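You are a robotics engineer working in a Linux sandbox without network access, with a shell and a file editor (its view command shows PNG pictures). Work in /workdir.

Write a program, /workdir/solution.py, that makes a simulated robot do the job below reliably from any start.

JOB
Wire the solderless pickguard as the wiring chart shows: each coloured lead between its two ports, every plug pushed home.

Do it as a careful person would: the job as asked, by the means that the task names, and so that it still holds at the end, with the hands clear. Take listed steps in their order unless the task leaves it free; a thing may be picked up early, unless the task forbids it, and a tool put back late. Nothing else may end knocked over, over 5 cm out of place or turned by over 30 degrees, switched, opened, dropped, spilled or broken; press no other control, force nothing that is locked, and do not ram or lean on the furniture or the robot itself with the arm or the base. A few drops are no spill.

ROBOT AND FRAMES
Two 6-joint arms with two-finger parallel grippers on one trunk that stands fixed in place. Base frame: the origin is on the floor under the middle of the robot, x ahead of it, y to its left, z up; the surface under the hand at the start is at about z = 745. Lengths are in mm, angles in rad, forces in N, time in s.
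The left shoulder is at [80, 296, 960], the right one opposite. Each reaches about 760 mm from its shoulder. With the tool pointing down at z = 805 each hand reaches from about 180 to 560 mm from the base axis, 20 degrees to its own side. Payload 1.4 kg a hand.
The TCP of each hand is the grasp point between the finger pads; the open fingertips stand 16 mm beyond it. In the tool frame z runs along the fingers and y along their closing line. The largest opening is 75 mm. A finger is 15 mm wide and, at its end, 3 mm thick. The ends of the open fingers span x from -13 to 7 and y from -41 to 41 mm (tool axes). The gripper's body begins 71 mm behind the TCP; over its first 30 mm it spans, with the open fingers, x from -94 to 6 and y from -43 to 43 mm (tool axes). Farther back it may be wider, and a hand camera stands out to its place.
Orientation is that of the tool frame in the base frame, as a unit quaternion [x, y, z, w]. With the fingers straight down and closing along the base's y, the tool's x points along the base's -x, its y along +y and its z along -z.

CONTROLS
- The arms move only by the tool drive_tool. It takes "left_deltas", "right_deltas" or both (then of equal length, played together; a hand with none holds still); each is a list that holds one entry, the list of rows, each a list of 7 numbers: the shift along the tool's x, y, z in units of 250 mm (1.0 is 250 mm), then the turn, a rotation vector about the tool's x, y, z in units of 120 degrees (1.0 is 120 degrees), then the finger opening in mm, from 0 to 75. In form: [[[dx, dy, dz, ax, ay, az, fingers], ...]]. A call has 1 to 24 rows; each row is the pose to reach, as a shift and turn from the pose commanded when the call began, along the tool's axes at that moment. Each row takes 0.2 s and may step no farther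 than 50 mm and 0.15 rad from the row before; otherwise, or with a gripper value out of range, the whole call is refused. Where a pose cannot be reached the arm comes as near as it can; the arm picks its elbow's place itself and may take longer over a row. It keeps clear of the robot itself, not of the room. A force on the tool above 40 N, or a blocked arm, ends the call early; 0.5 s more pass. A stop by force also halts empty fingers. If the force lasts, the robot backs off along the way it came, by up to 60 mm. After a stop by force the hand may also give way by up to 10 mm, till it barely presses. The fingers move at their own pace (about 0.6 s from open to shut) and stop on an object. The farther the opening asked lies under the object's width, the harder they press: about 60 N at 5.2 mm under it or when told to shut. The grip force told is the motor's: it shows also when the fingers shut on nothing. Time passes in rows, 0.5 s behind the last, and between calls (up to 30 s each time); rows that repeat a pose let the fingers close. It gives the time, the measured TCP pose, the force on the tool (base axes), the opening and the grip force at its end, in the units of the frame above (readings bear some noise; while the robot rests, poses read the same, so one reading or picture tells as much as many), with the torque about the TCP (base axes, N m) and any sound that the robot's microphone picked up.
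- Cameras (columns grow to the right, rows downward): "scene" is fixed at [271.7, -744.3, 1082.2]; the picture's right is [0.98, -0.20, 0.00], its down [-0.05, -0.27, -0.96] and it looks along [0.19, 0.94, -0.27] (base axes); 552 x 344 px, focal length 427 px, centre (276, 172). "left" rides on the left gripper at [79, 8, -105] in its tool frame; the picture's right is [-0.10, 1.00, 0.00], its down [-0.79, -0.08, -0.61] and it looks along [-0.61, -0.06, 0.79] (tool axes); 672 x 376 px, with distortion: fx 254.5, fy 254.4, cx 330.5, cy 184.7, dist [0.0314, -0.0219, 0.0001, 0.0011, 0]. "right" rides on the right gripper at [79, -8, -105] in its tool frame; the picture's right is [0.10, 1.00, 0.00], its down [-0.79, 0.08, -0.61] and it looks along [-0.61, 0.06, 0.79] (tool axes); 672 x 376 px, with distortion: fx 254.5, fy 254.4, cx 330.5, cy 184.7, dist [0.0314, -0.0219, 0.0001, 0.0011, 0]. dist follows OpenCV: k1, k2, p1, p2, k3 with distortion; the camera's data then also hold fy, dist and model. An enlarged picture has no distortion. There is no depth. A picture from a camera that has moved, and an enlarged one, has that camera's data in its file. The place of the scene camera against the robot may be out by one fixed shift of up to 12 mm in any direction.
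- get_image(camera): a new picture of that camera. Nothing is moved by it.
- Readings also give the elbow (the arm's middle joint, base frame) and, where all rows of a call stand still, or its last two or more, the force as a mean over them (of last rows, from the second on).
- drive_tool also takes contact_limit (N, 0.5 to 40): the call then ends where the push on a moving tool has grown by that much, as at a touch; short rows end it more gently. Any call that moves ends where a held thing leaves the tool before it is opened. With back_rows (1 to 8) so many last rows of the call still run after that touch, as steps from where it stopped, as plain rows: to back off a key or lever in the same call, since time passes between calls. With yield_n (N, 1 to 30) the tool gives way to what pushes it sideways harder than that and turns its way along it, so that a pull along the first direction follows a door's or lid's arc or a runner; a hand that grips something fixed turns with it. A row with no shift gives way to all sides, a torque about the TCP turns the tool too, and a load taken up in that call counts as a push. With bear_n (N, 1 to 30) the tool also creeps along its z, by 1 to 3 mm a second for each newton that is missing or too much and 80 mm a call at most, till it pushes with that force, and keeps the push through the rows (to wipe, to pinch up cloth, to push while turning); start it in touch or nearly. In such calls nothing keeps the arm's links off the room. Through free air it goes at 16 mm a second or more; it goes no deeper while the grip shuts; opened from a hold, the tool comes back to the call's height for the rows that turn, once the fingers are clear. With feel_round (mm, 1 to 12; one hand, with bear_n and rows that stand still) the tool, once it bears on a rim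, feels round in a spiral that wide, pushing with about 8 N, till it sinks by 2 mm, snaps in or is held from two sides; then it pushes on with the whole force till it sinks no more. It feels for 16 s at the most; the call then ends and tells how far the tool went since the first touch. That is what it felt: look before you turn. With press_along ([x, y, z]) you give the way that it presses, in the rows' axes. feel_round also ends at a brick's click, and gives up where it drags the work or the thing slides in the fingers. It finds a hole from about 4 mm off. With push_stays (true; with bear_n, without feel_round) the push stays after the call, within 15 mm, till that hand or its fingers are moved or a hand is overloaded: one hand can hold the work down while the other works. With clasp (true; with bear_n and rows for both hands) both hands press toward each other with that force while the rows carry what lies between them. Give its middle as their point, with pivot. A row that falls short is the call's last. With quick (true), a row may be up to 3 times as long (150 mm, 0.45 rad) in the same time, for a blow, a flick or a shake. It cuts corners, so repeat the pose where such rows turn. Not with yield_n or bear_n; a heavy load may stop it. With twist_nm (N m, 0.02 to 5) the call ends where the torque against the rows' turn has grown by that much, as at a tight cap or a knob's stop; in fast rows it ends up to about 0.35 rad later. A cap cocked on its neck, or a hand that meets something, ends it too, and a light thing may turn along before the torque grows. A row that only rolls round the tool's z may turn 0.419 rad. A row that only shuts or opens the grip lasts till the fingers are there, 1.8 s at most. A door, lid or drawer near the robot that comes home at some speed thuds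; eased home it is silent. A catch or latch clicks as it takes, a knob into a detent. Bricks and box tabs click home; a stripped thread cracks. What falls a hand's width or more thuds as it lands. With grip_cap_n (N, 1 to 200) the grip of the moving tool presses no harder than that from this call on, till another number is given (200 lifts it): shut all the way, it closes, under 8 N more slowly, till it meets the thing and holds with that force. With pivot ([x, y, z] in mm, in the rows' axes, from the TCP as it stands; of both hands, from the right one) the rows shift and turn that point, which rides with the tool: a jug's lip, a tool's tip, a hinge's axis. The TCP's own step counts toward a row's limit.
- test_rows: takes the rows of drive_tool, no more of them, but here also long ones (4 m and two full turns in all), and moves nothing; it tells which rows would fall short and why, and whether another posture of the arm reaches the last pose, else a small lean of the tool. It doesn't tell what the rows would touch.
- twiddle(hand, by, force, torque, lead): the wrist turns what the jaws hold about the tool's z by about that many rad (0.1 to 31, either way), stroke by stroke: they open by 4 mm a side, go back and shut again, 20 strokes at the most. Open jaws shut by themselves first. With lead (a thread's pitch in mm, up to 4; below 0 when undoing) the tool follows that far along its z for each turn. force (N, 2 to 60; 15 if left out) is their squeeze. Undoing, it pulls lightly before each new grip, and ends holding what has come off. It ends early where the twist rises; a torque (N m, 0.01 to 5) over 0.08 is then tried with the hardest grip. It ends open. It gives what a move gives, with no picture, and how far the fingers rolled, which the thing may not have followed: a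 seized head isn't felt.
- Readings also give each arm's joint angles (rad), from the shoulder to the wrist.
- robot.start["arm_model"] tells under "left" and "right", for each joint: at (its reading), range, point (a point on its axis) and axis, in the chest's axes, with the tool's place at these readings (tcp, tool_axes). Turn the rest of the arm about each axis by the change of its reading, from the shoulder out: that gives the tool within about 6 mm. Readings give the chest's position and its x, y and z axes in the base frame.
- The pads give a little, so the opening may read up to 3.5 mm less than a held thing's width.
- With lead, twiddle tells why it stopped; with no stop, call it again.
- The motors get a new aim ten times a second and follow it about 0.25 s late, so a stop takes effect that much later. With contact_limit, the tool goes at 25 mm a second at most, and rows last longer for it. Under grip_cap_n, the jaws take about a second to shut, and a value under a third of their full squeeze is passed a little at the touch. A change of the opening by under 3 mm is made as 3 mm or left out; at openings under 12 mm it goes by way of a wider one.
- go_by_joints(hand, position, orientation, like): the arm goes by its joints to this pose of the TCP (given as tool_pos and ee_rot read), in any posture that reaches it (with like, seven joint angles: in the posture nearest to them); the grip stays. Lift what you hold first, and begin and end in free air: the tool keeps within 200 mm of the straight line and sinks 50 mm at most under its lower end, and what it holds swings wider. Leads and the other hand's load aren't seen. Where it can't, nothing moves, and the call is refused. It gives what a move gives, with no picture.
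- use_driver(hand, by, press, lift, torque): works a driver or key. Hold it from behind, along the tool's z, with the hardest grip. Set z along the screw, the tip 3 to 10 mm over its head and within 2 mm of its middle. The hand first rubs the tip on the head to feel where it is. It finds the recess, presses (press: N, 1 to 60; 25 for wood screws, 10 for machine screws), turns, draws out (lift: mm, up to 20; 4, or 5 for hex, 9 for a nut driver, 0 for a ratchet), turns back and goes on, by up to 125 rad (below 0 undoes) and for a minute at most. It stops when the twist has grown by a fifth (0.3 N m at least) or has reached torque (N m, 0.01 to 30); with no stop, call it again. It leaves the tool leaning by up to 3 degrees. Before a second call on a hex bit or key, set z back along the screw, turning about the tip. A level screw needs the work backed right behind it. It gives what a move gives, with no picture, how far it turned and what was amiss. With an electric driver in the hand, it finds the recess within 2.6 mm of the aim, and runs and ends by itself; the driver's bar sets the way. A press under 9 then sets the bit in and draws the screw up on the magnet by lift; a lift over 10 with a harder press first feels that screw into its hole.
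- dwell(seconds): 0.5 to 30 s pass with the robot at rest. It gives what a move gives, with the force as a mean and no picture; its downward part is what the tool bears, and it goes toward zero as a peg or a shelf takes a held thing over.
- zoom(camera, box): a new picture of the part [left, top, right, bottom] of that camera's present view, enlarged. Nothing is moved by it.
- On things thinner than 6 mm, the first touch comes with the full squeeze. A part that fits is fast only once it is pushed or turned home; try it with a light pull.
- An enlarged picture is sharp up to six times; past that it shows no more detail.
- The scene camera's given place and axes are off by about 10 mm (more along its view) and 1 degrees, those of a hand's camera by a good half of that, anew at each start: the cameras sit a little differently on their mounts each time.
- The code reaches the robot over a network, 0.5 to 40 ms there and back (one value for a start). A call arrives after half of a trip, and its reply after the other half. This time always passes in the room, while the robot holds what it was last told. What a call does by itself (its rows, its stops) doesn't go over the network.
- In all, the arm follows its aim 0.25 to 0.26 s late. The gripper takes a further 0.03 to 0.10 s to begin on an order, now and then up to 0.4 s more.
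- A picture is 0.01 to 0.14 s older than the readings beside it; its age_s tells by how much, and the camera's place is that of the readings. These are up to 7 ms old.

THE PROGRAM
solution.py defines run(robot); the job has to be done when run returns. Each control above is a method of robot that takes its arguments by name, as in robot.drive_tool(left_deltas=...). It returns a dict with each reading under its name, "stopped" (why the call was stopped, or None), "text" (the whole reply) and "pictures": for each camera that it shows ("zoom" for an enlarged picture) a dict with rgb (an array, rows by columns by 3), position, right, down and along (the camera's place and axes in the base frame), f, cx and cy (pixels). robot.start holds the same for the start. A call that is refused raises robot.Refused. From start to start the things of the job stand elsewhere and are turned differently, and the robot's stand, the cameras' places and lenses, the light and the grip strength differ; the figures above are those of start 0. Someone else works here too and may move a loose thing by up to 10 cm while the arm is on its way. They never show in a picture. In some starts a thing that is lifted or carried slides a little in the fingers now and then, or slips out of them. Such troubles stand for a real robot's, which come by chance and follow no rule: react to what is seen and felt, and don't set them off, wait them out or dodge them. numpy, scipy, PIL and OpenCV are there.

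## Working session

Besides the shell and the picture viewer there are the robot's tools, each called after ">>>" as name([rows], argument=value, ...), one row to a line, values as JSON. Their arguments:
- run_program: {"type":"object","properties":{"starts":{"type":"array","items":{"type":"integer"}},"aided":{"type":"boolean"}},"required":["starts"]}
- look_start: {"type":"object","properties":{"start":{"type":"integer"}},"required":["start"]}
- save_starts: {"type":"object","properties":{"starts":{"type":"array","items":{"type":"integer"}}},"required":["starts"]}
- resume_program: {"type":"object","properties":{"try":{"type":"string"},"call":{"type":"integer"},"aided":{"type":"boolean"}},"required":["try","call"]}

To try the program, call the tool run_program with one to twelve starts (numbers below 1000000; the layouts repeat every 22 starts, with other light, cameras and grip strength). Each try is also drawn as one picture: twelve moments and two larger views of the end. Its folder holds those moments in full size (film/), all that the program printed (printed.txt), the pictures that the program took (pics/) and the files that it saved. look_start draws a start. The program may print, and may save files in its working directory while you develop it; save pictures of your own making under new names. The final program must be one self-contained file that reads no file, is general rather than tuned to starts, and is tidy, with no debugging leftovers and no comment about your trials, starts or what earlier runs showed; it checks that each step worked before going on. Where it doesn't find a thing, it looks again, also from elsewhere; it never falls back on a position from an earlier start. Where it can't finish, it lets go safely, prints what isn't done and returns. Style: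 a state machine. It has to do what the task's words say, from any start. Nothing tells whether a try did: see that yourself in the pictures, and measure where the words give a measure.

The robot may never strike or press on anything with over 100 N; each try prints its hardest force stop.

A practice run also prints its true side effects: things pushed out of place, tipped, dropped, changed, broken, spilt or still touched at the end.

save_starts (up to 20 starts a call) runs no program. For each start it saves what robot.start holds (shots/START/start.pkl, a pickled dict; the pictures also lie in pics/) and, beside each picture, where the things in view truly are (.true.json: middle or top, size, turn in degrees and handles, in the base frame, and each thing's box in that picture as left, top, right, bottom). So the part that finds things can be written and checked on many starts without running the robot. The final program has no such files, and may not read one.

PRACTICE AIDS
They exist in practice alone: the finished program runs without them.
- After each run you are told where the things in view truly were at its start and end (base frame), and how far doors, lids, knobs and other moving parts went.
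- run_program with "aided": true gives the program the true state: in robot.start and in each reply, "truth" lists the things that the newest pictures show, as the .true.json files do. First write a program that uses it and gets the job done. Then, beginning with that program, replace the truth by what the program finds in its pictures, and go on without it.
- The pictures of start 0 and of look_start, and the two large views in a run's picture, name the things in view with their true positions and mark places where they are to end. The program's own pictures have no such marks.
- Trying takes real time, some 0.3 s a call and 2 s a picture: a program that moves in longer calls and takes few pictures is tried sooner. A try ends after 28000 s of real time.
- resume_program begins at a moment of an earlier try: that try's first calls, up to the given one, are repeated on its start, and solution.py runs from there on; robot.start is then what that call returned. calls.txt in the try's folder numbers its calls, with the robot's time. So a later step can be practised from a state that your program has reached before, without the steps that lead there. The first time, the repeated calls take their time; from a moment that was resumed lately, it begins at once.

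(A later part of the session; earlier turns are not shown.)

```bash
cd /workdir; ls; ls dev; wc -l dev/*.py; cat dev/head.txt; cat dev/geo.py dev/model.py
```

```text
dev
old
pics
runs
shots
solution.py
start0
tmp
__pycache__
bench.py
dbg.py
devlog.py
geo.py
hand.py
head.txt
machine.py
model.py
pair.py
plan.py
plugs.py
skills.py
vision.py
xp.py
   124 dev/bench.py
    18 dev/dbg.py
    77 dev/devlog.py
   131 dev/geo.py
   271 dev/hand.py
   272 dev/machine.py
   192 dev/model.py
   189 dev/pair.py
   156 dev/plan.py
   164 dev/plugs.py
   232 dev/skills.py
   151 dev/vision.py
    64 dev/xp.py
  2041 total
"""Wire the solderless pickguard as its chart shows.

The hand cameras find the board, and fix each hand's true pose against it. One hand draws a plug
from the rack and lifts the lead; the other catches the hanging plug. Both plugs are then lined up
by sight and pushed home, one after the other. At the end every plug is looked at once more.
"""
import heapq
import re
from collections import Counter
from contextlib import contextmanager
from enum import Enum
from functools import lru_cache, partial
from itertools import product

import cv2
import numpy as np
from numpy.lib.stride_tricks import sliding_window_view
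from scipy.optimize import linear_sum_assignment
from scipy.spatial.distance import cdist
from scipy.spatial.transform import Rotation as Rot

# ---------------------------------------------------------------------------
# Frames
# ---------------------------------------------------------------------------

DEGREE = np.pi / 180


def frame(R=None, p=(0, 0, 0)):
    T = np.eye(4)
    if R is not None:
        T[:3, :3] = R
    T[:3, 3] = p
    return T


def shift(x, y, z):
    return frame(p=(x, y, z))


def turn(axis, degrees):
    return frame(Rot.from_euler(axis, degrees, degrees=True).as_matrix())


def about(point, T):
    """The same motion, about another point than the origin."""
    return shift(*point) @ T @ shift(*-point)


def inv(T):
    return frame(T[:3, :3].T, -T[:3, :3].T @ T[:3, 3])


def apply(T, points):
    return np.asarray(points, float) @ T[:3, :3].T + T[:3, 3]


def twist(x):
    """The frame of a shift x[:3] and a rotation vector x[3:]."""
    return frame(Rot.from_rotvec(x[3:]).as_matrix(), x[:3])


def untwist(T):
    return np.r_[T[:3, 3], Rot.from_matrix(T[:3, :3]).as_rotvec()]


def blend(A, B, s):
    return A @ twist(untwist(inv(A) @ B) * s)


def unit(v):
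    return v / np.maximum(np.linalg.norm(v, axis=-1, keepdims=True), 1e-9)


def angle(A, B):
    return float(np.degrees(np.linalg.norm(untwist(inv(A) @ B)[3:])))


class Chain:
    """The six moving joints of one arm, in the base frame."""

    def __init__(self, model, reading):
        chest = frame(np.array(reading["chest axes"]).T, reading["chest position"])
        self.used = [i for i, (lo, hi) in enumerate(model["range"]) if hi > lo]
        self.at = np.array(model["at"])[self.used]
        self.low, self.high = np.array(model["range"])[self.used].T
        self.points = apply(chest, np.array(model["point"])[self.used])
        self.axes = unit(np.array(model["axis"])[self.used] @ chest[:3, :3].T)
        tool = Rot.from_matrix(np.array(model["tool_axes"]).T).as_matrix()
        self.tool = chest @ frame(tool, model["tcp"])
        self.cross = [np.cross(np.eye(3), a) for a in self.axes]

    def links(self, q):
        """The tool's frame, and a point and the direction of each joint's axis."""
        T, points, axes = np.eye(4), [], []
        for point, axis, K, a in zip(self.points, self.axes, self.cross, q - self.at):
            points.append(apply(T, point))
            axes.append(T[:3, :3] @ axis)
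            R = np.eye(3) + np.sin(a) * K + (1 - np.cos(a)) * K @ K
            T = T @ frame(R, point - R @ point)
        return T @ self.tool, np.array(points), np.array(axes)

    def forward(self, q):
        """The tool's frame, and its Jacobian in base axes."""
        T, points, axes = self.links(q)
        return T, np.vstack([np.cross(axes, T[:3, 3] - points).T, axes.T])

    def inverse(self, goal, q):
        """The joint angles, starting from q, that come nearest to a tool frame, and whether they reach it."""
        scale = np.array([1, 1, 1, 200, 200, 200])
        for _ in range(25):
            T, J = self.forward(q)
            miss = np.r_[goal[:3, 3] - T[:3, 3], Rot.from_matrix(goal[:3, :3] @ T[:3, :3].T).as_rotvec()] * scale
            if np.linalg.norm(miss) < 0.005:
                return q, True
            J = J * scale[:, None]
            step = np.linalg.solve(J.T @ J + 4 * np.eye(6), J.T @ miss)
            q = np.clip(q + step * min(1, 0.4 / np.abs(step).max()), self.low, self.high)
        return q, False

    def room(self, goal, q):
        """How far the joints are from their ends, and the elbow from straight, in rad; negative if out of reach."""
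        q, reached = self.inverse(goal, q)
        return min(*(q - self.low), *(self.high - q), q[2] - 0.5) if reached else -1.0

    def faults(self, q):
        """How the usual faults of a soft arm shift and turn the tool, in its own axes: one column each."""
        T, points, axes = self.links(q)
        masses = [(1.2, (points[1] + points[2]) / 2, 2), (1.2, (points[2] + points[3]) / 2, 3),
                  (0.5, points[3], 4), (1.0, apply(T, (-44, 0, -110)), 6)]
        torque = sum(kg * (np.cross(at - points, (0, 0, -0.00981)) * axes).sum(1) * (np.arange(6) < carriers)
                     for kg, at, carriers in masses)
        to_tool = np.kron(np.eye(2), T[:3, :3].T)
        J = to_tool @ np.vstack([np.cross(axes, T[:3, 3] - points).T, axes.T]) * DEGREE
        stand = to_tool @ np.block([[np.eye(3), -np.cross(np.eye(3), T[:3, 3] - (420, 0, 780))], [np.zeros((3, 3)), np.eye(3)]])
        return np.hstack([J * 1.5, J * torque * (0, 0.15, 0.25, 0.7, 1, 1), J * (q - self.at) * 0.3,
                          stand * (12, 12, 12, DEGREE, DEGREE, 3 * DEGREE), np.diag([4, 4, 4, DEGREE, DEGREE, DEGREE])])
from geo import *

# ---------------------------------------------------------------------------
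# The parts, in mm. The board's frame has its origin on the bench top, midway
# between the two racks, with x along the racked leads and z up.
# ---------------------------------------------------------------------------

PORTS = {
    "SELECTOR N": (-37, 99), "SELECTOR M": (-37, 71), "SELECTOR B": (-37, 43), "SELECTOR OUT": (-37, 15),
    "NECK": (20, 90), "MIDDLE": (20, 32), "BRIDGE": (20, -26),
    "VOLUME IN": (-20, -24), "VOLUME OUT": (-20, -52), "VOLUME TONE": (-53, -38),
    "TREBLE IN": (-57, -81), "TREBLE OUT": (-57, -109), "BASS": (-101, -123),
    "JACK SIG": (22, -106), "JACK 9V": (22, -134), "BATTERY": (64, -120),
}
CHART = {
    "white": ("NECK", "SELECTOR N"), "yellow": ("MIDDLE", "SELECTOR M"), "red": ("BRIDGE", "SELECTOR B"),
    "blue": ("SELECTOR OUT", "VOLUME IN"), "green": ("VOLUME TONE", "TREBLE IN"), "orange": ("TREBLE OUT", "BASS"),
    "purple": ("VOLUME OUT", "JACK SIG"), "black": ("BATTERY", "JACK 9V"),
}
COLOURS = {
    "white": (0.93, 0.93, 0.97), "yellow": (0.99, 0.82, 0.19), "red": (0.69, 0.19, 0.17), "blue": (0.22, 0.36, 0.68),
    "green": (0.26, 0.47, 0.25), "orange": (0.93, 0.49, 0.17), "purple": (0.43, 0.26, 0.53),
    "black": (0.22, 0.18, 0.17), "wood": (0.74, 0.57, 0.41),
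}
CIRCUIT_BOARDS = [(-68, -26, 2, 112), (-79, -11, -65, -11), (-86, -46, -121, -69), (-120, -90, -140, -106),
                  (-9, 33, -147, -93)]
RACK_ROWS, RACK_ENDS = (205, 243, 281, 319, -205, -243, -281, -319), (-80, 80)
PORT_TOP, DECK, RACK_TOP, BASE_TOP = 57.1, 46.65, 14.0, 10.0
RACK_HOLES = {f"rack {x:+d} {y:+d}": (x, y) for y in RACK_ROWS for x in RACK_ENDS}
HOLES = {**{name: np.array([*xy, PORT_TOP]) for name, xy in PORTS.items()},
         **{name: np.array([*xy, RACK_TOP]) for name, xy in RACK_HOLES.items()}}

# A plug's frame lies under its body, with x toward the cord and the nose down.
NOSE, BODY, CORD = 7.0, 17.0, 147.5
BOOT, MIDDLE = np.array([7.5, 0.0, 12.0]), np.array([0.0, 0.0, 8.5])

DARK, LIGHT, ANY = (0.33, 0.33, 0.33), (-0.33, -0.33, -0.33), (0.0, 0.0, 0.0)
GREEN, WHITE, WOOD = (1.0, -0.4, 0.0), (-0.7, 0.3, -0.3), (-0.6, 0.0, 1.2)
UP = np.array([0.0, 0.0, 1.0])


class Edges:
    """Points along edges. One shows where the eye is before its face `front` and behind its face `back`.

    `out` points away from the part, `round` is the edge's radius, and `colour` weighs the change of
    red, green and blue on the way out.
    """

    FIELDS = ("point", "along", "out", "front", "back", "round", "colour")

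    def __init__(self, *arrays):
        for name, array in zip(self.FIELDS, arrays):
            setattr(self, name, np.asarray(array, float))

    def __len__(self):
        return len(self.point)

    def __getitem__(self, which):
        return Edges(*(getattr(self, name)[which] for name in self.FIELDS))

    @classmethod
    def join(cls, parts):
        return cls(*(np.concatenate([getattr(part, name) for part in parts]) for name in cls.FIELDS))

    @classmethod
    def line(cls, a, b, out, colour, step, front=None, back=None, radius=0.0):
        a, b = np.array(a, float), np.array(b, float)
        n = max(1, round(np.linalg.norm(b - a) / step))
        points = a + (np.arange(n)[:, None] + 0.5) / n * (b - a)
        same = (unit(b - a), out, np.zeros(3) if front is None else front, np.zeros(3) if back is None else back)
        return cls(points, *(np.tile(v, (n, 1)) for v in same), np.full(n, radius), np.tile(colour, (n, 1)))

    @classmethod
    def rim(cls, x0, x1, y0, y1, z, colour, step, margin, side=0):
        """A level rectangle: all of it (side 0), or where its walls are hidden (1) or seen (-1)."""
        parts = []
        for a, b, out in (((x0, y0 + margin), (x0, y1 - margin), (-1, 0, 0)), ((x1, y0 + margin), (x1, y1 - margin), (1, 0, 0)),
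                          ((x0 + margin, y0), (x1 - margin, y0), (0, -1, 0)), ((x0 + margin, y1), (x1 - margin, y1), (0, 1, 0))):
            parts.append(cls.line((*a, z), (*b, z), out, colour, step, UP, side * np.array(out)))
        return cls.join(parts)

    @classmethod
    def box(cls, bounds, colour, step, radius=0.0, margin=0.7):
        """The outline of a box, from whichever side it is seen."""
        ends = np.reshape(bounds, (3, 2)) + [radius, -radius]
        parts = []
        for k in range(3):
            i, j = (k + 1) % 3, (k + 2) % 3
            for si, sj in ((0, 0), (0, 1), (1, 0), (1, 1)):
                a, b = np.zeros(3), np.zeros(3)
                a[[i, j, k]] = ends[i, si], ends[j, sj], ends[k, 0] + margin
                b[[i, j, k]] = ends[i, si], ends[j, sj], ends[k, 1] - margin
                m, n = np.eye(3)[i] * (2 * si - 1), np.eye(3)[j] * (2 * sj - 1)
                if b[k] > a[k]:
                    parts += [cls.line(a, b, m + n, colour, step, f, g, radius) for f, g in ((m, n), (n, m))]
        return cls.join(parts)

    def moved(self, T):
        R = T[:3, :3].T
        return Edges(apply(T, self.point), self.along @ R, self.out @ R, self.front @ R, self.back @ R,
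                     self.round, self.colour)

    def seen_from(self, eye):
        view = eye - self.point
        return self[((self.front * view).sum(1) >= 0) & ((self.back * view).sum(1) <= 0)]


def behind(points, eye, boxes, gap=1.5):
    """Which points have one of the boxes (rows of x0, x1, y0, y1, z0, z1) between them and the eye."""
    ray = eye - points + 1e-6
    start = (points + unit(ray) * gap)[:, None]
    t0, t1 = (boxes[:, 0::2] - start) / ray[:, None], (boxes[:, 1::2] - start) / ray[:, None]
    return (np.maximum(t0, t1).min(2) > np.maximum(np.minimum(t0, t1).max(2), 0)).any(1)


def board_model():
    """The edges of the fixed parts, and the boxes that may hide them."""
    edges, boxes = [], []
    for x, y in PORTS.values():
        boxes.append((x - 7.35, x + 7.35, y - 8.35, y + 8.35, DECK - 0.6, PORT_TOP))
        edges.append(Edges.box(boxes[-1], WHITE, 2.2, 0.6))
        edges.append(Edges.rim(x - 2.7, x + 2.7, y - 4.03, y + 4.03, PORT_TOP + 0.2, DARK, 0.9, 0.7))
    for x, y in RACK_HOLES.values():
        edges.append(Edges.rim(x - 3.25, x + 3.25, y - 4.75, y + 4.75, RACK_TOP, DARK, 1.2, 1.0))
    for outline in CIRCUIT_BOARDS:
        boxes.append((*outline, DECK - 1.6, DECK))
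        edges.append(Edges.box(boxes[-1], GREEN, 3.5, margin=1.5))
    for name in ("NECK", "MIDDLE", "BRIDGE"):
        y = PORTS[name][1]
        boxes.append((5, 79, y - 9, y + 9, DECK - 12, DECK))
        for s, x in ((-1, 10.8), (1, 73.2)):
            edges.append(Edges.line((11, y + 10 * s, DECK), (73, y + 10 * s, DECK), (0, s, 0), DARK, 4, UP, (0, s, 0)))
            for a in np.linspace(-1.3, 1.3, 8):
                out = np.array([s * np.cos(a), np.sin(a), 0])
                mid, half = (x, y, DECK) + 10 * out, np.cross(UP, out)
                edges.append(Edges.line(mid - half, mid + half, out, DARK, 4, UP, out))
    boxes.append((52, 117, -137, -103, BASE_TOP, DECK))
    edges.append(Edges.box(boxes[-1], DARK, 4, 1.0))
    for outline, top in (((-130, 122, -160, 160), BASE_TOP), ((-100, 100, 188, 336), RACK_TOP),
                         ((-100, 100, -336, -188), RACK_TOP)):
        boxes.append((*outline, 0, top))
        edges += [Edges.rim(*outline, top, WOOD, 4, 3, 1), Edges.rim(*outline, top, LIGHT, 4, 3, -1)]
    boxes += [(-75, 92, -68, 118, 31, 34), (-5, 29, -137, -103, BASE_TOP, DECK - 2)]
    return Edges.join(edges), np.array(boxes, float)


def finger_edges(opening):
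    """The outline of the fingertips as the hand's camera sees it, in the tool's frame."""
    parts = []
    for s in (-1, 1):
        y = s * opening / 2
        parts += [Edges.line((5, y, 16), (-4, y, 16), (0, -s, 0), DARK, 0.8),
                  Edges.line((-7, y + s * 0.1, 14), (-25, y + s * 0.1, -5), (0, -s, 0), DARK, 2),
                  Edges.line((6, y + s * 3.45, 13), (6, y + s * 7.1, -8), (0, s, 0), DARK, 1.2),
                  Edges.line((6.5, y + s * 0.7, 15.5), (6.5, y + s * 2.3, 15.5), (1, 0, 1), DARK, 0.25)]
    return Edges.join(parts)


def hand_hulls(opening):
    """Corner points of the two fingers and of the gripper's body, in the tool's frame."""
    finger = np.array([(7, 0, 16), (7, 3.5, 16), (-6, 0, 16), (-6, 3.5, 16), (7, 0, -55), (7, 21, -55),
                       (-75, 0, -55), (-75, 21, -55)]) + (0, opening / 2, 0)
    body = [(x, y, z) for x in (-94, 7) for y in (-60, 60) for z in (-52, -100)]
    return [finger, finger * (1, -1, 1), np.array(body, float)]


def hand_points(opening):
    """Points all over a gripper and its camera, in the tool's frame."""
    fingers = [(x, side * (opening / 2 + y), 16 - back) for back in range(0, 71, 14) for side in (-1, 1)
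               for x in np.linspace(7, -6 - back, 2 + back // 14) for y in (0, 3.5 + back / 4)]
    boxes = np.mgrid[-94:9:17, -51:52:17, -200:-55:18], np.mgrid[24:100:18, -34:35:17, -135:-80:18]
    return np.vstack([fingers, *(box.reshape(3, -1).T for box in boxes)])


PLUG_BODY = Edges.join([Edges.box((-5, 5, -6, 6, 0, BODY - 0.2), ANY, 0.45, 1.0, 0.2),
                        Edges.rim(-4.45, 4.45, -5.45, 5.45, BODY, ANY, 0.45, 0.6, -1)])
PLUG_NOSE = Edges.box((-2, 2, -3.5, 3.5, -NOSE, 0), ANY, 0.25, 0.4, 0.3)


def standing_plug(eye):
    """The edges that show of a plug whose nose is in a hole."""
    return PLUG_BODY.seen_from(eye)


def loose_plug(eye):
    """The edges that show of a free plug with the first piece of its cord."""
    side = unit(np.cross((1, 0, 0), eye - BOOT))
    cord = [Edges.line(BOOT + (a, 0, 0), BOOT + (b, 0, 0), s * side, ANY, 0.5, radius=radius)
            for s in (-1, 1) for a, b, radius in ((-2, 0, 1.75), (2, 9, 1.1))]
    edges = Edges.join([PLUG_NOSE.seen_from(eye), *cord])
    hidden = behind(edges.point + unit(edges.out) * edges.round[:, None], eye, np.array([(-4.8, 4.8, -5.8, 5.8, 0, BODY)]), 0.1)
    return Edges.join([standing_plug(eye), edges[~hidden]])
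```

```bash
cd /workdir; cat dev/hand.py dev/skills.py
```

```text
from vision import *

# ---------------------------------------------------------------------------
# One arm with its gripper and camera
# ---------------------------------------------------------------------------


class Trouble(Exception):
    """A step did not work."""


class Stopped(Trouble):
    """The robot ended a move early."""


class Missed(Trouble):
    """A plug did not go into its port."""


class OutOfReach(Trouble):
    """An arm fell short of a row; `row` tells of which."""

    def __init__(self, name, row):
        super().__init__(f"the {name} hand cannot reach where it is to go")
        self.row = row


def pointing(place, lean=0.0, yaw=0.0):
    """The tool frame with the fingers down, leaning away from the robot by `lean` degrees."""
    return shift(*place) @ turn("z", yaw) @ turn("y", 180 - lean)


def play(moves):
    """Play a row for each aim in `moves`, a list of aims for each hand."""
    lead = next(iter(moves))
    for first in range(0, len(moves[lead]), 24):
        parts = {hand: aims[first:first + 24] for hand, aims in moves.items()}
        reply = lead.robot.drive_tool(**{f"{hand.name}_deltas": [[hand.row(aim) for aim in part]] for hand, part in parts.items()})
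        short = re.search(r"(left|right) hand out of reach\D*(\d+)", reply["text"])
        for hand in lead.bench.hands:
            hand.take(reply)
        lead.bench.sounds += " ".join(re.findall(r"heard:.*", reply["text"]))
        for hand, part in parts.items():
            hand.aim = hand.read @ twist(hand.lag) if reply["stopped"] or short else part[-1]
        lead.bench.note('drive', lead, reply=reply)  # DEV
        if reply["stopped"]:
            raise Stopped(reply["stopped"])
        if short:
            raise OutOfReach(short[1], first + int(short[2]) - 1)


def rows_through(moves, pace):
    """Fill in rows between the aims, as many for each hand."""
    rows = {hand: [] for hand in moves}
    for aims in zip(*moves.values()):
        starts = [rows[hand][-1] if rows[hand] else hand.aim for hand in moves]
        steps = np.array([untwist(inv(start) @ aim) for start, aim in zip(starts, aims)])
        n = int((np.linalg.norm(steps.reshape(-1, 2, 3), axis=2) / (pace, 0.11)).max()) + 1
        for hand, start, aim in zip(moves, starts, aims):
            rows[hand] += [blend(start, aim, (k + 1) / n) for k in range(n)]
    return rows


def go_together(moves, pace=25.0):
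    """Take one hand or both through free air along poses. A piece of the way that is out of reach is cut."""
    rows = rows_through({hand: [hand.aim_for(pose) for pose in poses] for hand, poses in moves.items()}, pace)
    for cut in (2, 3, 4, 6, None):
        try:
            play(rows)
            break
        except OutOfReach as trouble:
            if all(np.linalg.norm((hand.aim - aims[-1])[:3, 3]) < 12 for hand, aims in rows.items()):
                break
            if cut is None:
                raise
            rows = rows_through({hand: aims[trouble.row + cut:] or aims[-1:] for hand, aims in rows.items()}, pace)
    for hand in moves:
        hand.note_lag(0.4)
        hand.creeps = 0


class Hand:
    """Frames are in the board's frame, except `read` and `aim`, which are the robot's own figures."""

    MAX_LAG = np.array([10, 10, 10, 0.05, 0.05, 0.05])
    NOISE = np.array([0.8, 0.8, 0.8, 0.0044, 0.0044, 0.0044])
    PLAY = np.array([0.01, 0.004, 0.004, 0.008, 0.018, 0.018])

    def __init__(self, robot, name, bench):
        self.robot, self.name, self.bench = robot, name, bench
        self.side = 1 if name == "left" else -1
        self.chain = Chain(robot.start["arm_model"][name], robot.start)
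        self.take(robot.start)
        self.aim, self.opening, self.lag, self.creeps = self.read.copy(), 75.0, np.zeros(6), 0
        self.given_mount = self.mount = inv(self.read) @ Shot(robot.start["pictures"][name]).read
        self.mount_share = 0.3
        self.fixes, self.fault_sizes, self.latest = [], np.zeros(30), (np.zeros(3), np.zeros(6))
        self.plug, self.hold, self.square, self.missed = None, None, False, False
        self.wide, self.close, self.white = None, None, None

    @property
    def other(self):
        return next(hand for hand in self.bench.hands if hand is not self)

    def take(self, reply):
        get = lambda key: reply[f"{self.name}_{key}"]
        self.read = frame(Rot.from_quat(get("ee_rot")).as_matrix(), get("tool_pos"))
        self.width, self.force = get("gripper_width"), np.array(get("wrist_force"))
        self.joints = np.array(get("joint angles"))[self.chain.used]

    # The readings are some millimetres and degrees out. Each fix by the camera tells by how much.
    # The arm's faults are estimated from all fixes, and what they leave unexplained holds near the last one.

    def error(self, read, q):
        at, rest = self.latest
        return twist(self.chain.faults(q) @ self.fault_sizes + rest * np.exp(-np.sum((read[:3, 3] - at) ** 2) / 70 ** 2))

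    def learn(self, pose, keep=True):
        at, faults = self.read[:3, 3].copy(), self.chain.faults(self.joints)
        error = untwist(inv(self.bench.base @ self.read) @ pose)
        if keep:
            self.fixes = [fix for fix in self.fixes if np.linalg.norm(fix[0] - at) > 12]
            self.fixes.append((at, faults / self.NOISE[:, None], error / self.NOISE))
            A, b = np.vstack([fix[1] for fix in self.fixes]), np.hstack([fix[2] for fix in self.fixes])
            weight = np.ones(len(b))
            for _ in range(3):
                self.fault_sizes = np.linalg.solve((A.T * weight) @ A + np.eye(A.shape[1]), (A.T * weight) @ b)
                weight = 1 / (1 + ((A @ self.fault_sizes - b) / 3) ** 2)
        self.latest = at, error - faults @ self.fault_sizes

    @property
    def pose(self):
        return self.bench.base @ self.read @ self.error(self.read, self.joints)

    def reading_for(self, pose):
        plain, q = inv(self.bench.base) @ pose, self.joints
        read = plain @ inv(self.error(self.read, q))
        for _ in range(2):
            q = self.chain.inverse(read, q)[0]
            read = plain @ inv(self.error(read, q))
        return read

    def room(self, pose):
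        return self.chain.room(self.reading_for(pose), self.joints)

    # Moving. The soft joints come to rest short of their aim, by `lag`.

    def aim_for(self, pose):
        return self.reading_for(pose) @ twist(self.lag)

    def note_lag(self, gain):
        self.lag += gain * np.clip(untwist(inv(self.read) @ self.aim) - self.lag, -self.MAX_LAG, self.MAX_LAG)

    def row(self, aim):
        step = untwist(inv(self.aim) @ aim) / ([250] * 3 + [2 * np.pi / 3] * 3)
        return [*map(float, step), self.opening]

    def go(self, poses, opening=None, pace=25.0):
        self.opening = self.opening if opening is None else float(opening)
        go_together({self: poses}, pace)

    def go_base(self, poses, opening=None, pace=40.0):
        self.go([self.bench.base @ pose for pose in poses], opening, pace)

    def settle(self):
        play({self: [self.aim] * 3})

    def grip(self, opening):
        self.opening = float(opening)
        self.settle()

    def upward(self, mm):
        """The shift that takes an aim up by so much."""
        return shift(*(self.read[:3, :3] @ self.pose[2, :3] * mm))

    def rise(self, mm, pace=2.0):
        play(rows_through({self: [self.upward(mm) @ self.aim]}, pace))

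    def creep(self, pose, beyond=0.0):
        """Come down to a pose close by, and `beyond` it, with the play of each joint always taken up the same way."""
        aim = self.aim_for(pose)
        q = self.chain.inverse(aim, self.joints)[0]
        J = self.chain.forward(q)[1]
        lift = np.linalg.lstsq(J, (0, 0, 6, 0, 0, 0), rcond=None)[0].clip(-0.05, 0.05)
        back = lift + self.PLAY * (1, *np.sign(lift[1:4]), -np.sign(J[:3, 0] @ J[:3, 4]), 1)
        near = [aim @ inv(self.chain.forward(q)[0]) @ self.chain.forward(q + k * back)[0] for k in (1, 0.7, 0.45, 0.25, 0.1, 0)]
        down = [self.upward(-mm) @ aim for mm in np.linspace(0, beyond, int(np.ceil(beyond / 1.5)) + 1)[1:]]
        play({self: rows_through({self: near[:1]}, 8)[self] + near + down})
        if not beyond:
            self.creeps += 1
            self.note_lag(1 / min(self.creeps, 5))

    # Looking

    def shot(self, point=None, zoom=1.0):
        """A picture, enlarged about a point given in the tool's frame."""
        box = np.array([0, 0, 672, 376])
        if point is not None:
            seen, half = apply(inv(self.mount), point), np.array([336, 189]) / zoom
            middle = np.clip(seen[:2] / seen[2] * 254.5 + (330.5, 184.7), half, box[2:] - half)
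            box = np.r_[middle - half, middle + half]
        picture = self.robot.zoom(camera=self.name, box=[int(v) for v in box])["pictures"]["zoom"]
        shot = Shot(picture)
        shot.picture = picture  # DEV
        return self.mask(shot)

    def mask(self, shot, margin=1.2):
        """Mark where the grippers hide the view; the margin is in mm at the fingertips."""
        hulls = [apply(inv(self.mount), hull) for hull in hand_hulls(self.width)]
        beside = inv(self.pose @ self.mount) @ self.other.pose
        if np.linalg.norm(beside[:3, 3]) < 260:
            hulls += [hull for hull in (apply(beside, h) for h in hand_hulls(self.other.width)) if hull[:, 2].min() > 10]
        shot.covered = shot.silhouette(hulls, margin * shot.f / 145)
        return shot

    def calibrate(self):
        """Find the camera's place on the gripper from the look of the fingertips. Tells whether they showed well."""
        shot, edges, fits = self.shot((0, 0, 8), 2.2), finger_edges(self.width), []
        shot.covered[:] = 0
        for depth in range(-18, 19, 6):
            start = self.given_mount @ shift(0, 0, depth)
            start = slid(start, shot, Trace(shot, edges, start).best_shift(shot.f * 0.1), 140 - depth)
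            fits.append(Fit([shot], lambda eye: edges, self.given_mount, doubt(np.eye(4), 10, 0.7), (6, 4, 3, 2, 2), start))
        best = max(fits, key=lambda fit: fit.good)
        self.bench.note('calibrate', self, fit=best)  # DEV
        if best.share > self.mount_share:
            self.mount, self.mount_share = best.camera, best.share
        return best.share > 0.75

    def fit_board(self, prior, information, reach, step, variants):
        """The best fit of the board to the wide picture, searched within `reach` pixels of each variant of the prior."""
        starts = []
        for camera in (prior @ variant for variant in variants):
            trace = Trace(self.wide, self.bench.edges(camera[:3, 3]), camera)
            if len(trace) < 60:
                raise Trouble(f"the {self.name} camera does not face the board")
            score, pixels = trace.match(reach, step)
            starts.append((score, slid(camera, self.wide, pixels, np.median(trace.edges.point[:, 2]))))
        fits = [Fit([self.wide], self.bench.edges, prior, information, (7, 5, 4, 3, 2, 2), start)
                for _, start in sorted(starts, key=lambda item: -item[0])[:4]]
        return max(fits, key=lambda fit: fit.share)

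    def sight_board(self):
        """Take a wide picture and fit the board to it, searching farther if it is not where it is expected."""
        self.wide, prior = self.shot(), self.pose @ self.mount
        fit = self.fit_board(prior, doubt(inv(self.mount), 4, 1.5), 8, 1, [np.eye(4)])
        if fit.share < 0.62:
            variants = [shift(0, 0, depth) @ turn("z", roll) for depth in (-15, 0, 15) for roll in (-4, 0, 4)]
            fit = max(fit, self.fit_board(prior, doubt(inv(self.mount), 15, 4), 45, 3, variants), key=lambda fit: fit.share)
        return fit

    def fix(self, close=None, keep=True):
        """Find the tool's pose from a picture of the board; with `close`, also from an enlarged one about that point."""
        fit = self.sight_board()
        if fit.share < 0.48 or np.linalg.norm((fit.camera @ inv(self.mount) - self.pose)[:3, 3]) > 5:
            self.bench.note('again', self, fit=fit)  # DEV
            self.settle()
            fit = self.sight_board()
        prior = self.pose @ self.mount  # DEV
        if fit.share < 0.48:
            self.bench.note('lost', self, fit=fit)  # DEV
            raise Trouble(f"the {self.name} camera does not recognise the board")
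        if close is not None:
            fit = self.look_closely(close, fit.camera)
        self.bench.note('fix', self, fit=fit, prior=prior, close=close)  # DEV
        self.learn(fit.camera @ inv(self.mount), keep)

    def look_closely(self, point, camera):
        """Enlarge the view about a point, and fit the board to that and to the wide picture."""
        self.close = self.shot(point, 5.5)
        return Fit([self.wide, self.close], self.bench.edges, camera, doubt(inv(self.mount), 4, 1.5), (4, 3, 2, 2))
from plugs import *

# ---------------------------------------------------------------------------
# Moving one plug from hole to hole
# ---------------------------------------------------------------------------

OPEN = 24.0
TRAVEL = 140.0
PADS = np.array([0.5, 0.0, 10.5])
NOSE_VIEW = (2, 0, 20)
HOVER = 3.5
LEANS = (12, 16, 20, 24, 28, 32)
AIMS = ((0.4, 0), (0.4, 0), (0.4, 0), (1.3, 0), (-0.6, 0), (0.4, 0.7), (0.4, -0.7), (2.0, 0), (-1.5, 0))


def grasp_pose(place, lean, height=0.0):
    """The tool frame that holds an upright plug standing at a place."""
    return pointing(place + (10.5 + height) * UP, lean) @ shift(*-PADS)


def upright_hold(lean):
    """A plug's frame in the tool's frame, with its cord leading away from the camera."""
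    return inv(grasp_pose(np.zeros(3), lean))


def lean_of(hold):
    return np.degrees(np.arctan2(-hold[0, 2], -hold[2, 2]))


def squared(hold):
    """A plug's frame in the tool's frame as the flat pads leave it."""
    up = unit(hold[:3, 2] * (1, 0, 1))
    side = np.array([0, np.sign(hold[1, 1]), 0])
    return frame(np.c_[np.cross(side, up), side, up], hold[:3, 3] * (1, 0, 1))


def shut_on(hand, plug, seen, square):
    """Grip a plug that has the given frame. Only a square hold, across its width and facing ahead, serves to plug it in."""
    hand.grip(0)
    if not (9.0 < hand.width < 12.2 if square else hand.width > 7):
        raise Trouble(f"the fingers did not close on the {plug.colour} plug")
    hold = inv(hand.pose) @ seen
    hand.plug, hand.hold, hand.square, hand.missed = plug, squared(hold) if square else hold, square, False


def let_go(hand):
    hand.grip(max(OPEN, hand.opening))
    hand.plug = None


def raised(pose):
    """A pose lifted to the height for travel; the hand leans more, as its wrist needs that."""
    rise = max(0, TRAVEL - pose[2, 3])
    return about(pose[:3, 3] + rise * UP, turn("y", -min(12, rise / 6))) @ shift(0, 0, rise) @ pose


def resting_pose(hand):
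    return hand.bench.base @ pointing((290, 330 * hand.side, 990), 20)


def resting(hand):
    return np.linalg.norm((hand.pose - resting_pose(hand))[:3, 3]) < 40


def rest(hand):
    """Take an empty hand up and out of the other's way."""
    if not resting(hand):
        hand.go([raised(hand.pose), resting_pose(hand)], pace=40)


def withdraw(hand):
    """Open the hand, draw it back along its fingers and take it out of the way."""
    let_go(hand)
    if not resting(hand):
        hand.go([hand.pose @ shift(0, 0, -40)], pace=10)
        rest(hand)


def travel(hand, goal, opening):
    """Take the empty hand up, across and down to a pose."""
    rest(hand.other)
    start = hand.pose
    if np.linalg.norm(goal[:2, 3] - start[:2, 3]) > 12:
        hand.go([raised(start), raised(goal)], opening, pace=35)
        hand.fix()
    hand.go([goal], opening)


def inspect(hand, plug, lean):
    """Look at a plug from close above its hole, if need be from two places. Gives its frame, or None if it is gone."""
    place = HOLES[plug.hole]
    for back, height in ((0, 20), (7, 34)):
        travel(hand, grasp_pose(place - (back, 0, 0), lean, height), OPEN)
        hand.fix(apply(inv(hand.pose), place + 9 * UP))
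        standing = sight_standing(hand, plug, hand.pose @ hand.mount)
        if standing is not None:
            return standing
    print(f"the {plug.colour} plug is not in {plug.hole}")
    plug.hole, plug.proud = None, False
    return None


def grasp(hand, plug, lean):
    """Grip a plug in its hole. Tells whether it stood there."""
    standing = inspect(hand, plug, lean)
    if standing is None:
        return False
    goal = grasp_pose(standing[:3, 3], lean)
    for _ in range(5):
        hand.creep(goal)
        hand.fix()
        if (np.abs(goal[:3, 3] - hand.pose[:3, 3]) < (1.4, 2.0, 1.0)).all():
            break
    shut_on(hand, plug, frame(plug.frame_in(plug.hole)[:3, :3], standing[:3, 3]), plug.facing > 0)
    return True


def draw(hand):
    """Draw the gripped plug out of its hole."""
    hand.bench.sounds = ""
    for rise in (17, 6, 6) if hand.plug.hole in PORTS else (11,):
        hand.rise(rise, pace=3)
        if "pop" in hand.bench.sounds:
            break
    hand.plug.hole, hand.plug.proud = None, False
    if hand.square:
        hand.fix(NOSE_VIEW)
        sight_held(hand)


def carry_path(bench, start, goal):
    """Places for a held plug on its way, with its nose clear of all that stands there."""
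    n = int(np.linalg.norm((goal - start)[:2]) / 8) + 2
    places = np.linspace(start, goal, n)
    need = bench.clear_height(places) + NOSE + 8
    apart = np.linalg.norm(places[:, None, :2] - places[:, :2], axis=2)
    places[:, 2] = np.maximum(places[:, 2], (need - 1.0 * apart).max(1))
    return [*places, goal]


def carry(hand, hole, way=()):
    """Bring the held plug upright over a hole, by way of other places. Up there it is tilted, if the arm needs that."""
    start, goal = hand.pose @ hand.hold, hand.plug.frame_in(hole, NOSE + 10)
    for tilt in (0, 10, 20, 30):
        stops = [frame(goal[:3, :3], place) @ turn("y", -tilt) for place in way]
        stops = [stop for stop in stops if hand.room(stop @ inv(hand.hold)) > 0.12]
        if len(stops) == len(way):
            break
    poses = []
    for a, b in zip((start, *stops), (*stops, goal)):
        places = carry_path(hand.bench, a[:3, 3], b[:3, 3])
        poses += [frame(blend(a, b, (k + 1) / len(places))[:3, :3], place) @ inv(hand.hold) for k, place in enumerate(places)]
    hand.bench.note('carry', hand, tilt=tilt, stops=len(stops), of=len(way))  # DEV
    hand.go(poses, pace=12)
    hand.fix()


def nose_from(hand, hole):
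    """Where the tip of the held plug's nose is, from the mouth of a hole."""
    return apply(hand.pose @ hand.hold, -NOSE * UP) - HOLES[hole]


def snapped(hand):
    return hand.bench.sounds.rfind("snap") > hand.bench.sounds.rfind("pop")


def press(hand, free, depth):
    """Push the held plug down till it resists firmly, and ease off.

    `free` is the force before any touch, and `depth` how far below the port's mouth the nose is aimed.
    """
    while hand.force[2] - free < (18 if hand.plug.hole or snapped(hand) else 25) and depth < 33:
        hand.rise(-4, pace=2)
        depth += 4
    hand.bench.note('push', hand, depth=depth, force=hand.force[2] - free, snapped=snapped(hand))  # DEV
    if hand.plug.hole or snapped(hand):
        hand.rise(depth - NOSE - 5, pace=4)
    else:
        hand.rise(depth - 4, pace=4)
        if snapped(hand):
            press(hand, free, 4)


def line_up(hand, hole, offset):
    """Bring the held plug's nose just over a port. Gives the tool's pose for that."""
    over = lambda: shift(*offset, 0) @ hand.plug.frame_in(hole, NOSE + HOVER) @ inv(hand.hold)
    for _ in range(4):
        hand.creep(over())
        hand.fix(NOSE_VIEW)
        sight_held(hand)
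        hand.bench.note('line', hand, miss=nose_from(hand, hole), F=hand.force)  # DEV
        if np.abs(nose_from(hand, hole) - (*offset, HOVER)).max() < 2.5:
            break
    while hand.creeps < 3:
        hand.creep(over())
        hand.bench.note('line', hand, miss=nose_from(hand, hole))  # DEV
    return over()


def insert(hand, hole):
    """Push the held plug home in a port. Where it lands on the rim, that tells how far from the camera it sits."""
    plug = hand.plug
    for offset in AIMS:
        over = line_up(hand, hole, offset)
        free, hand.bench.sounds = hand.force[2], ""
        try:
            hand.creep(over, HOVER + 11)
            press(hand, free, 11)
        except Stopped:
            if not snapped(hand):
                raise
            press(hand, free, NOSE + 3)
        plug.hole = hole if snapped(hand) else None
        hand.fix(NOSE_VIEW, keep=False)
        sight_held(hand)
        height = nose_from(hand, hole)[2]
        hand.bench.note('sunk', hand, nose=nose_from(hand, hole), F=hand.force)  # DEV
        if plug.hole:
            plug.proud = height > 1.7 - NOSE
            return
        if abs(height) < 3:
            sight = unit(apply(hand.hold, -NOSE * UP) - hand.mount[:3, 3])
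            hand.hold = shift(*(sight * -height / (hand.pose[2, :3] @ sight) * 0.5)) @ hand.hold
        hand.rise(12, pace=4)
    hand.square, hand.missed = not hand.missed, True
    raise Missed(f"the {plug.colour} plug does not go into {hole}")


def leave(hand):
    """Take the hand off a seated plug."""
    let_go(hand)
    hand.rise(28, pace=8)
```

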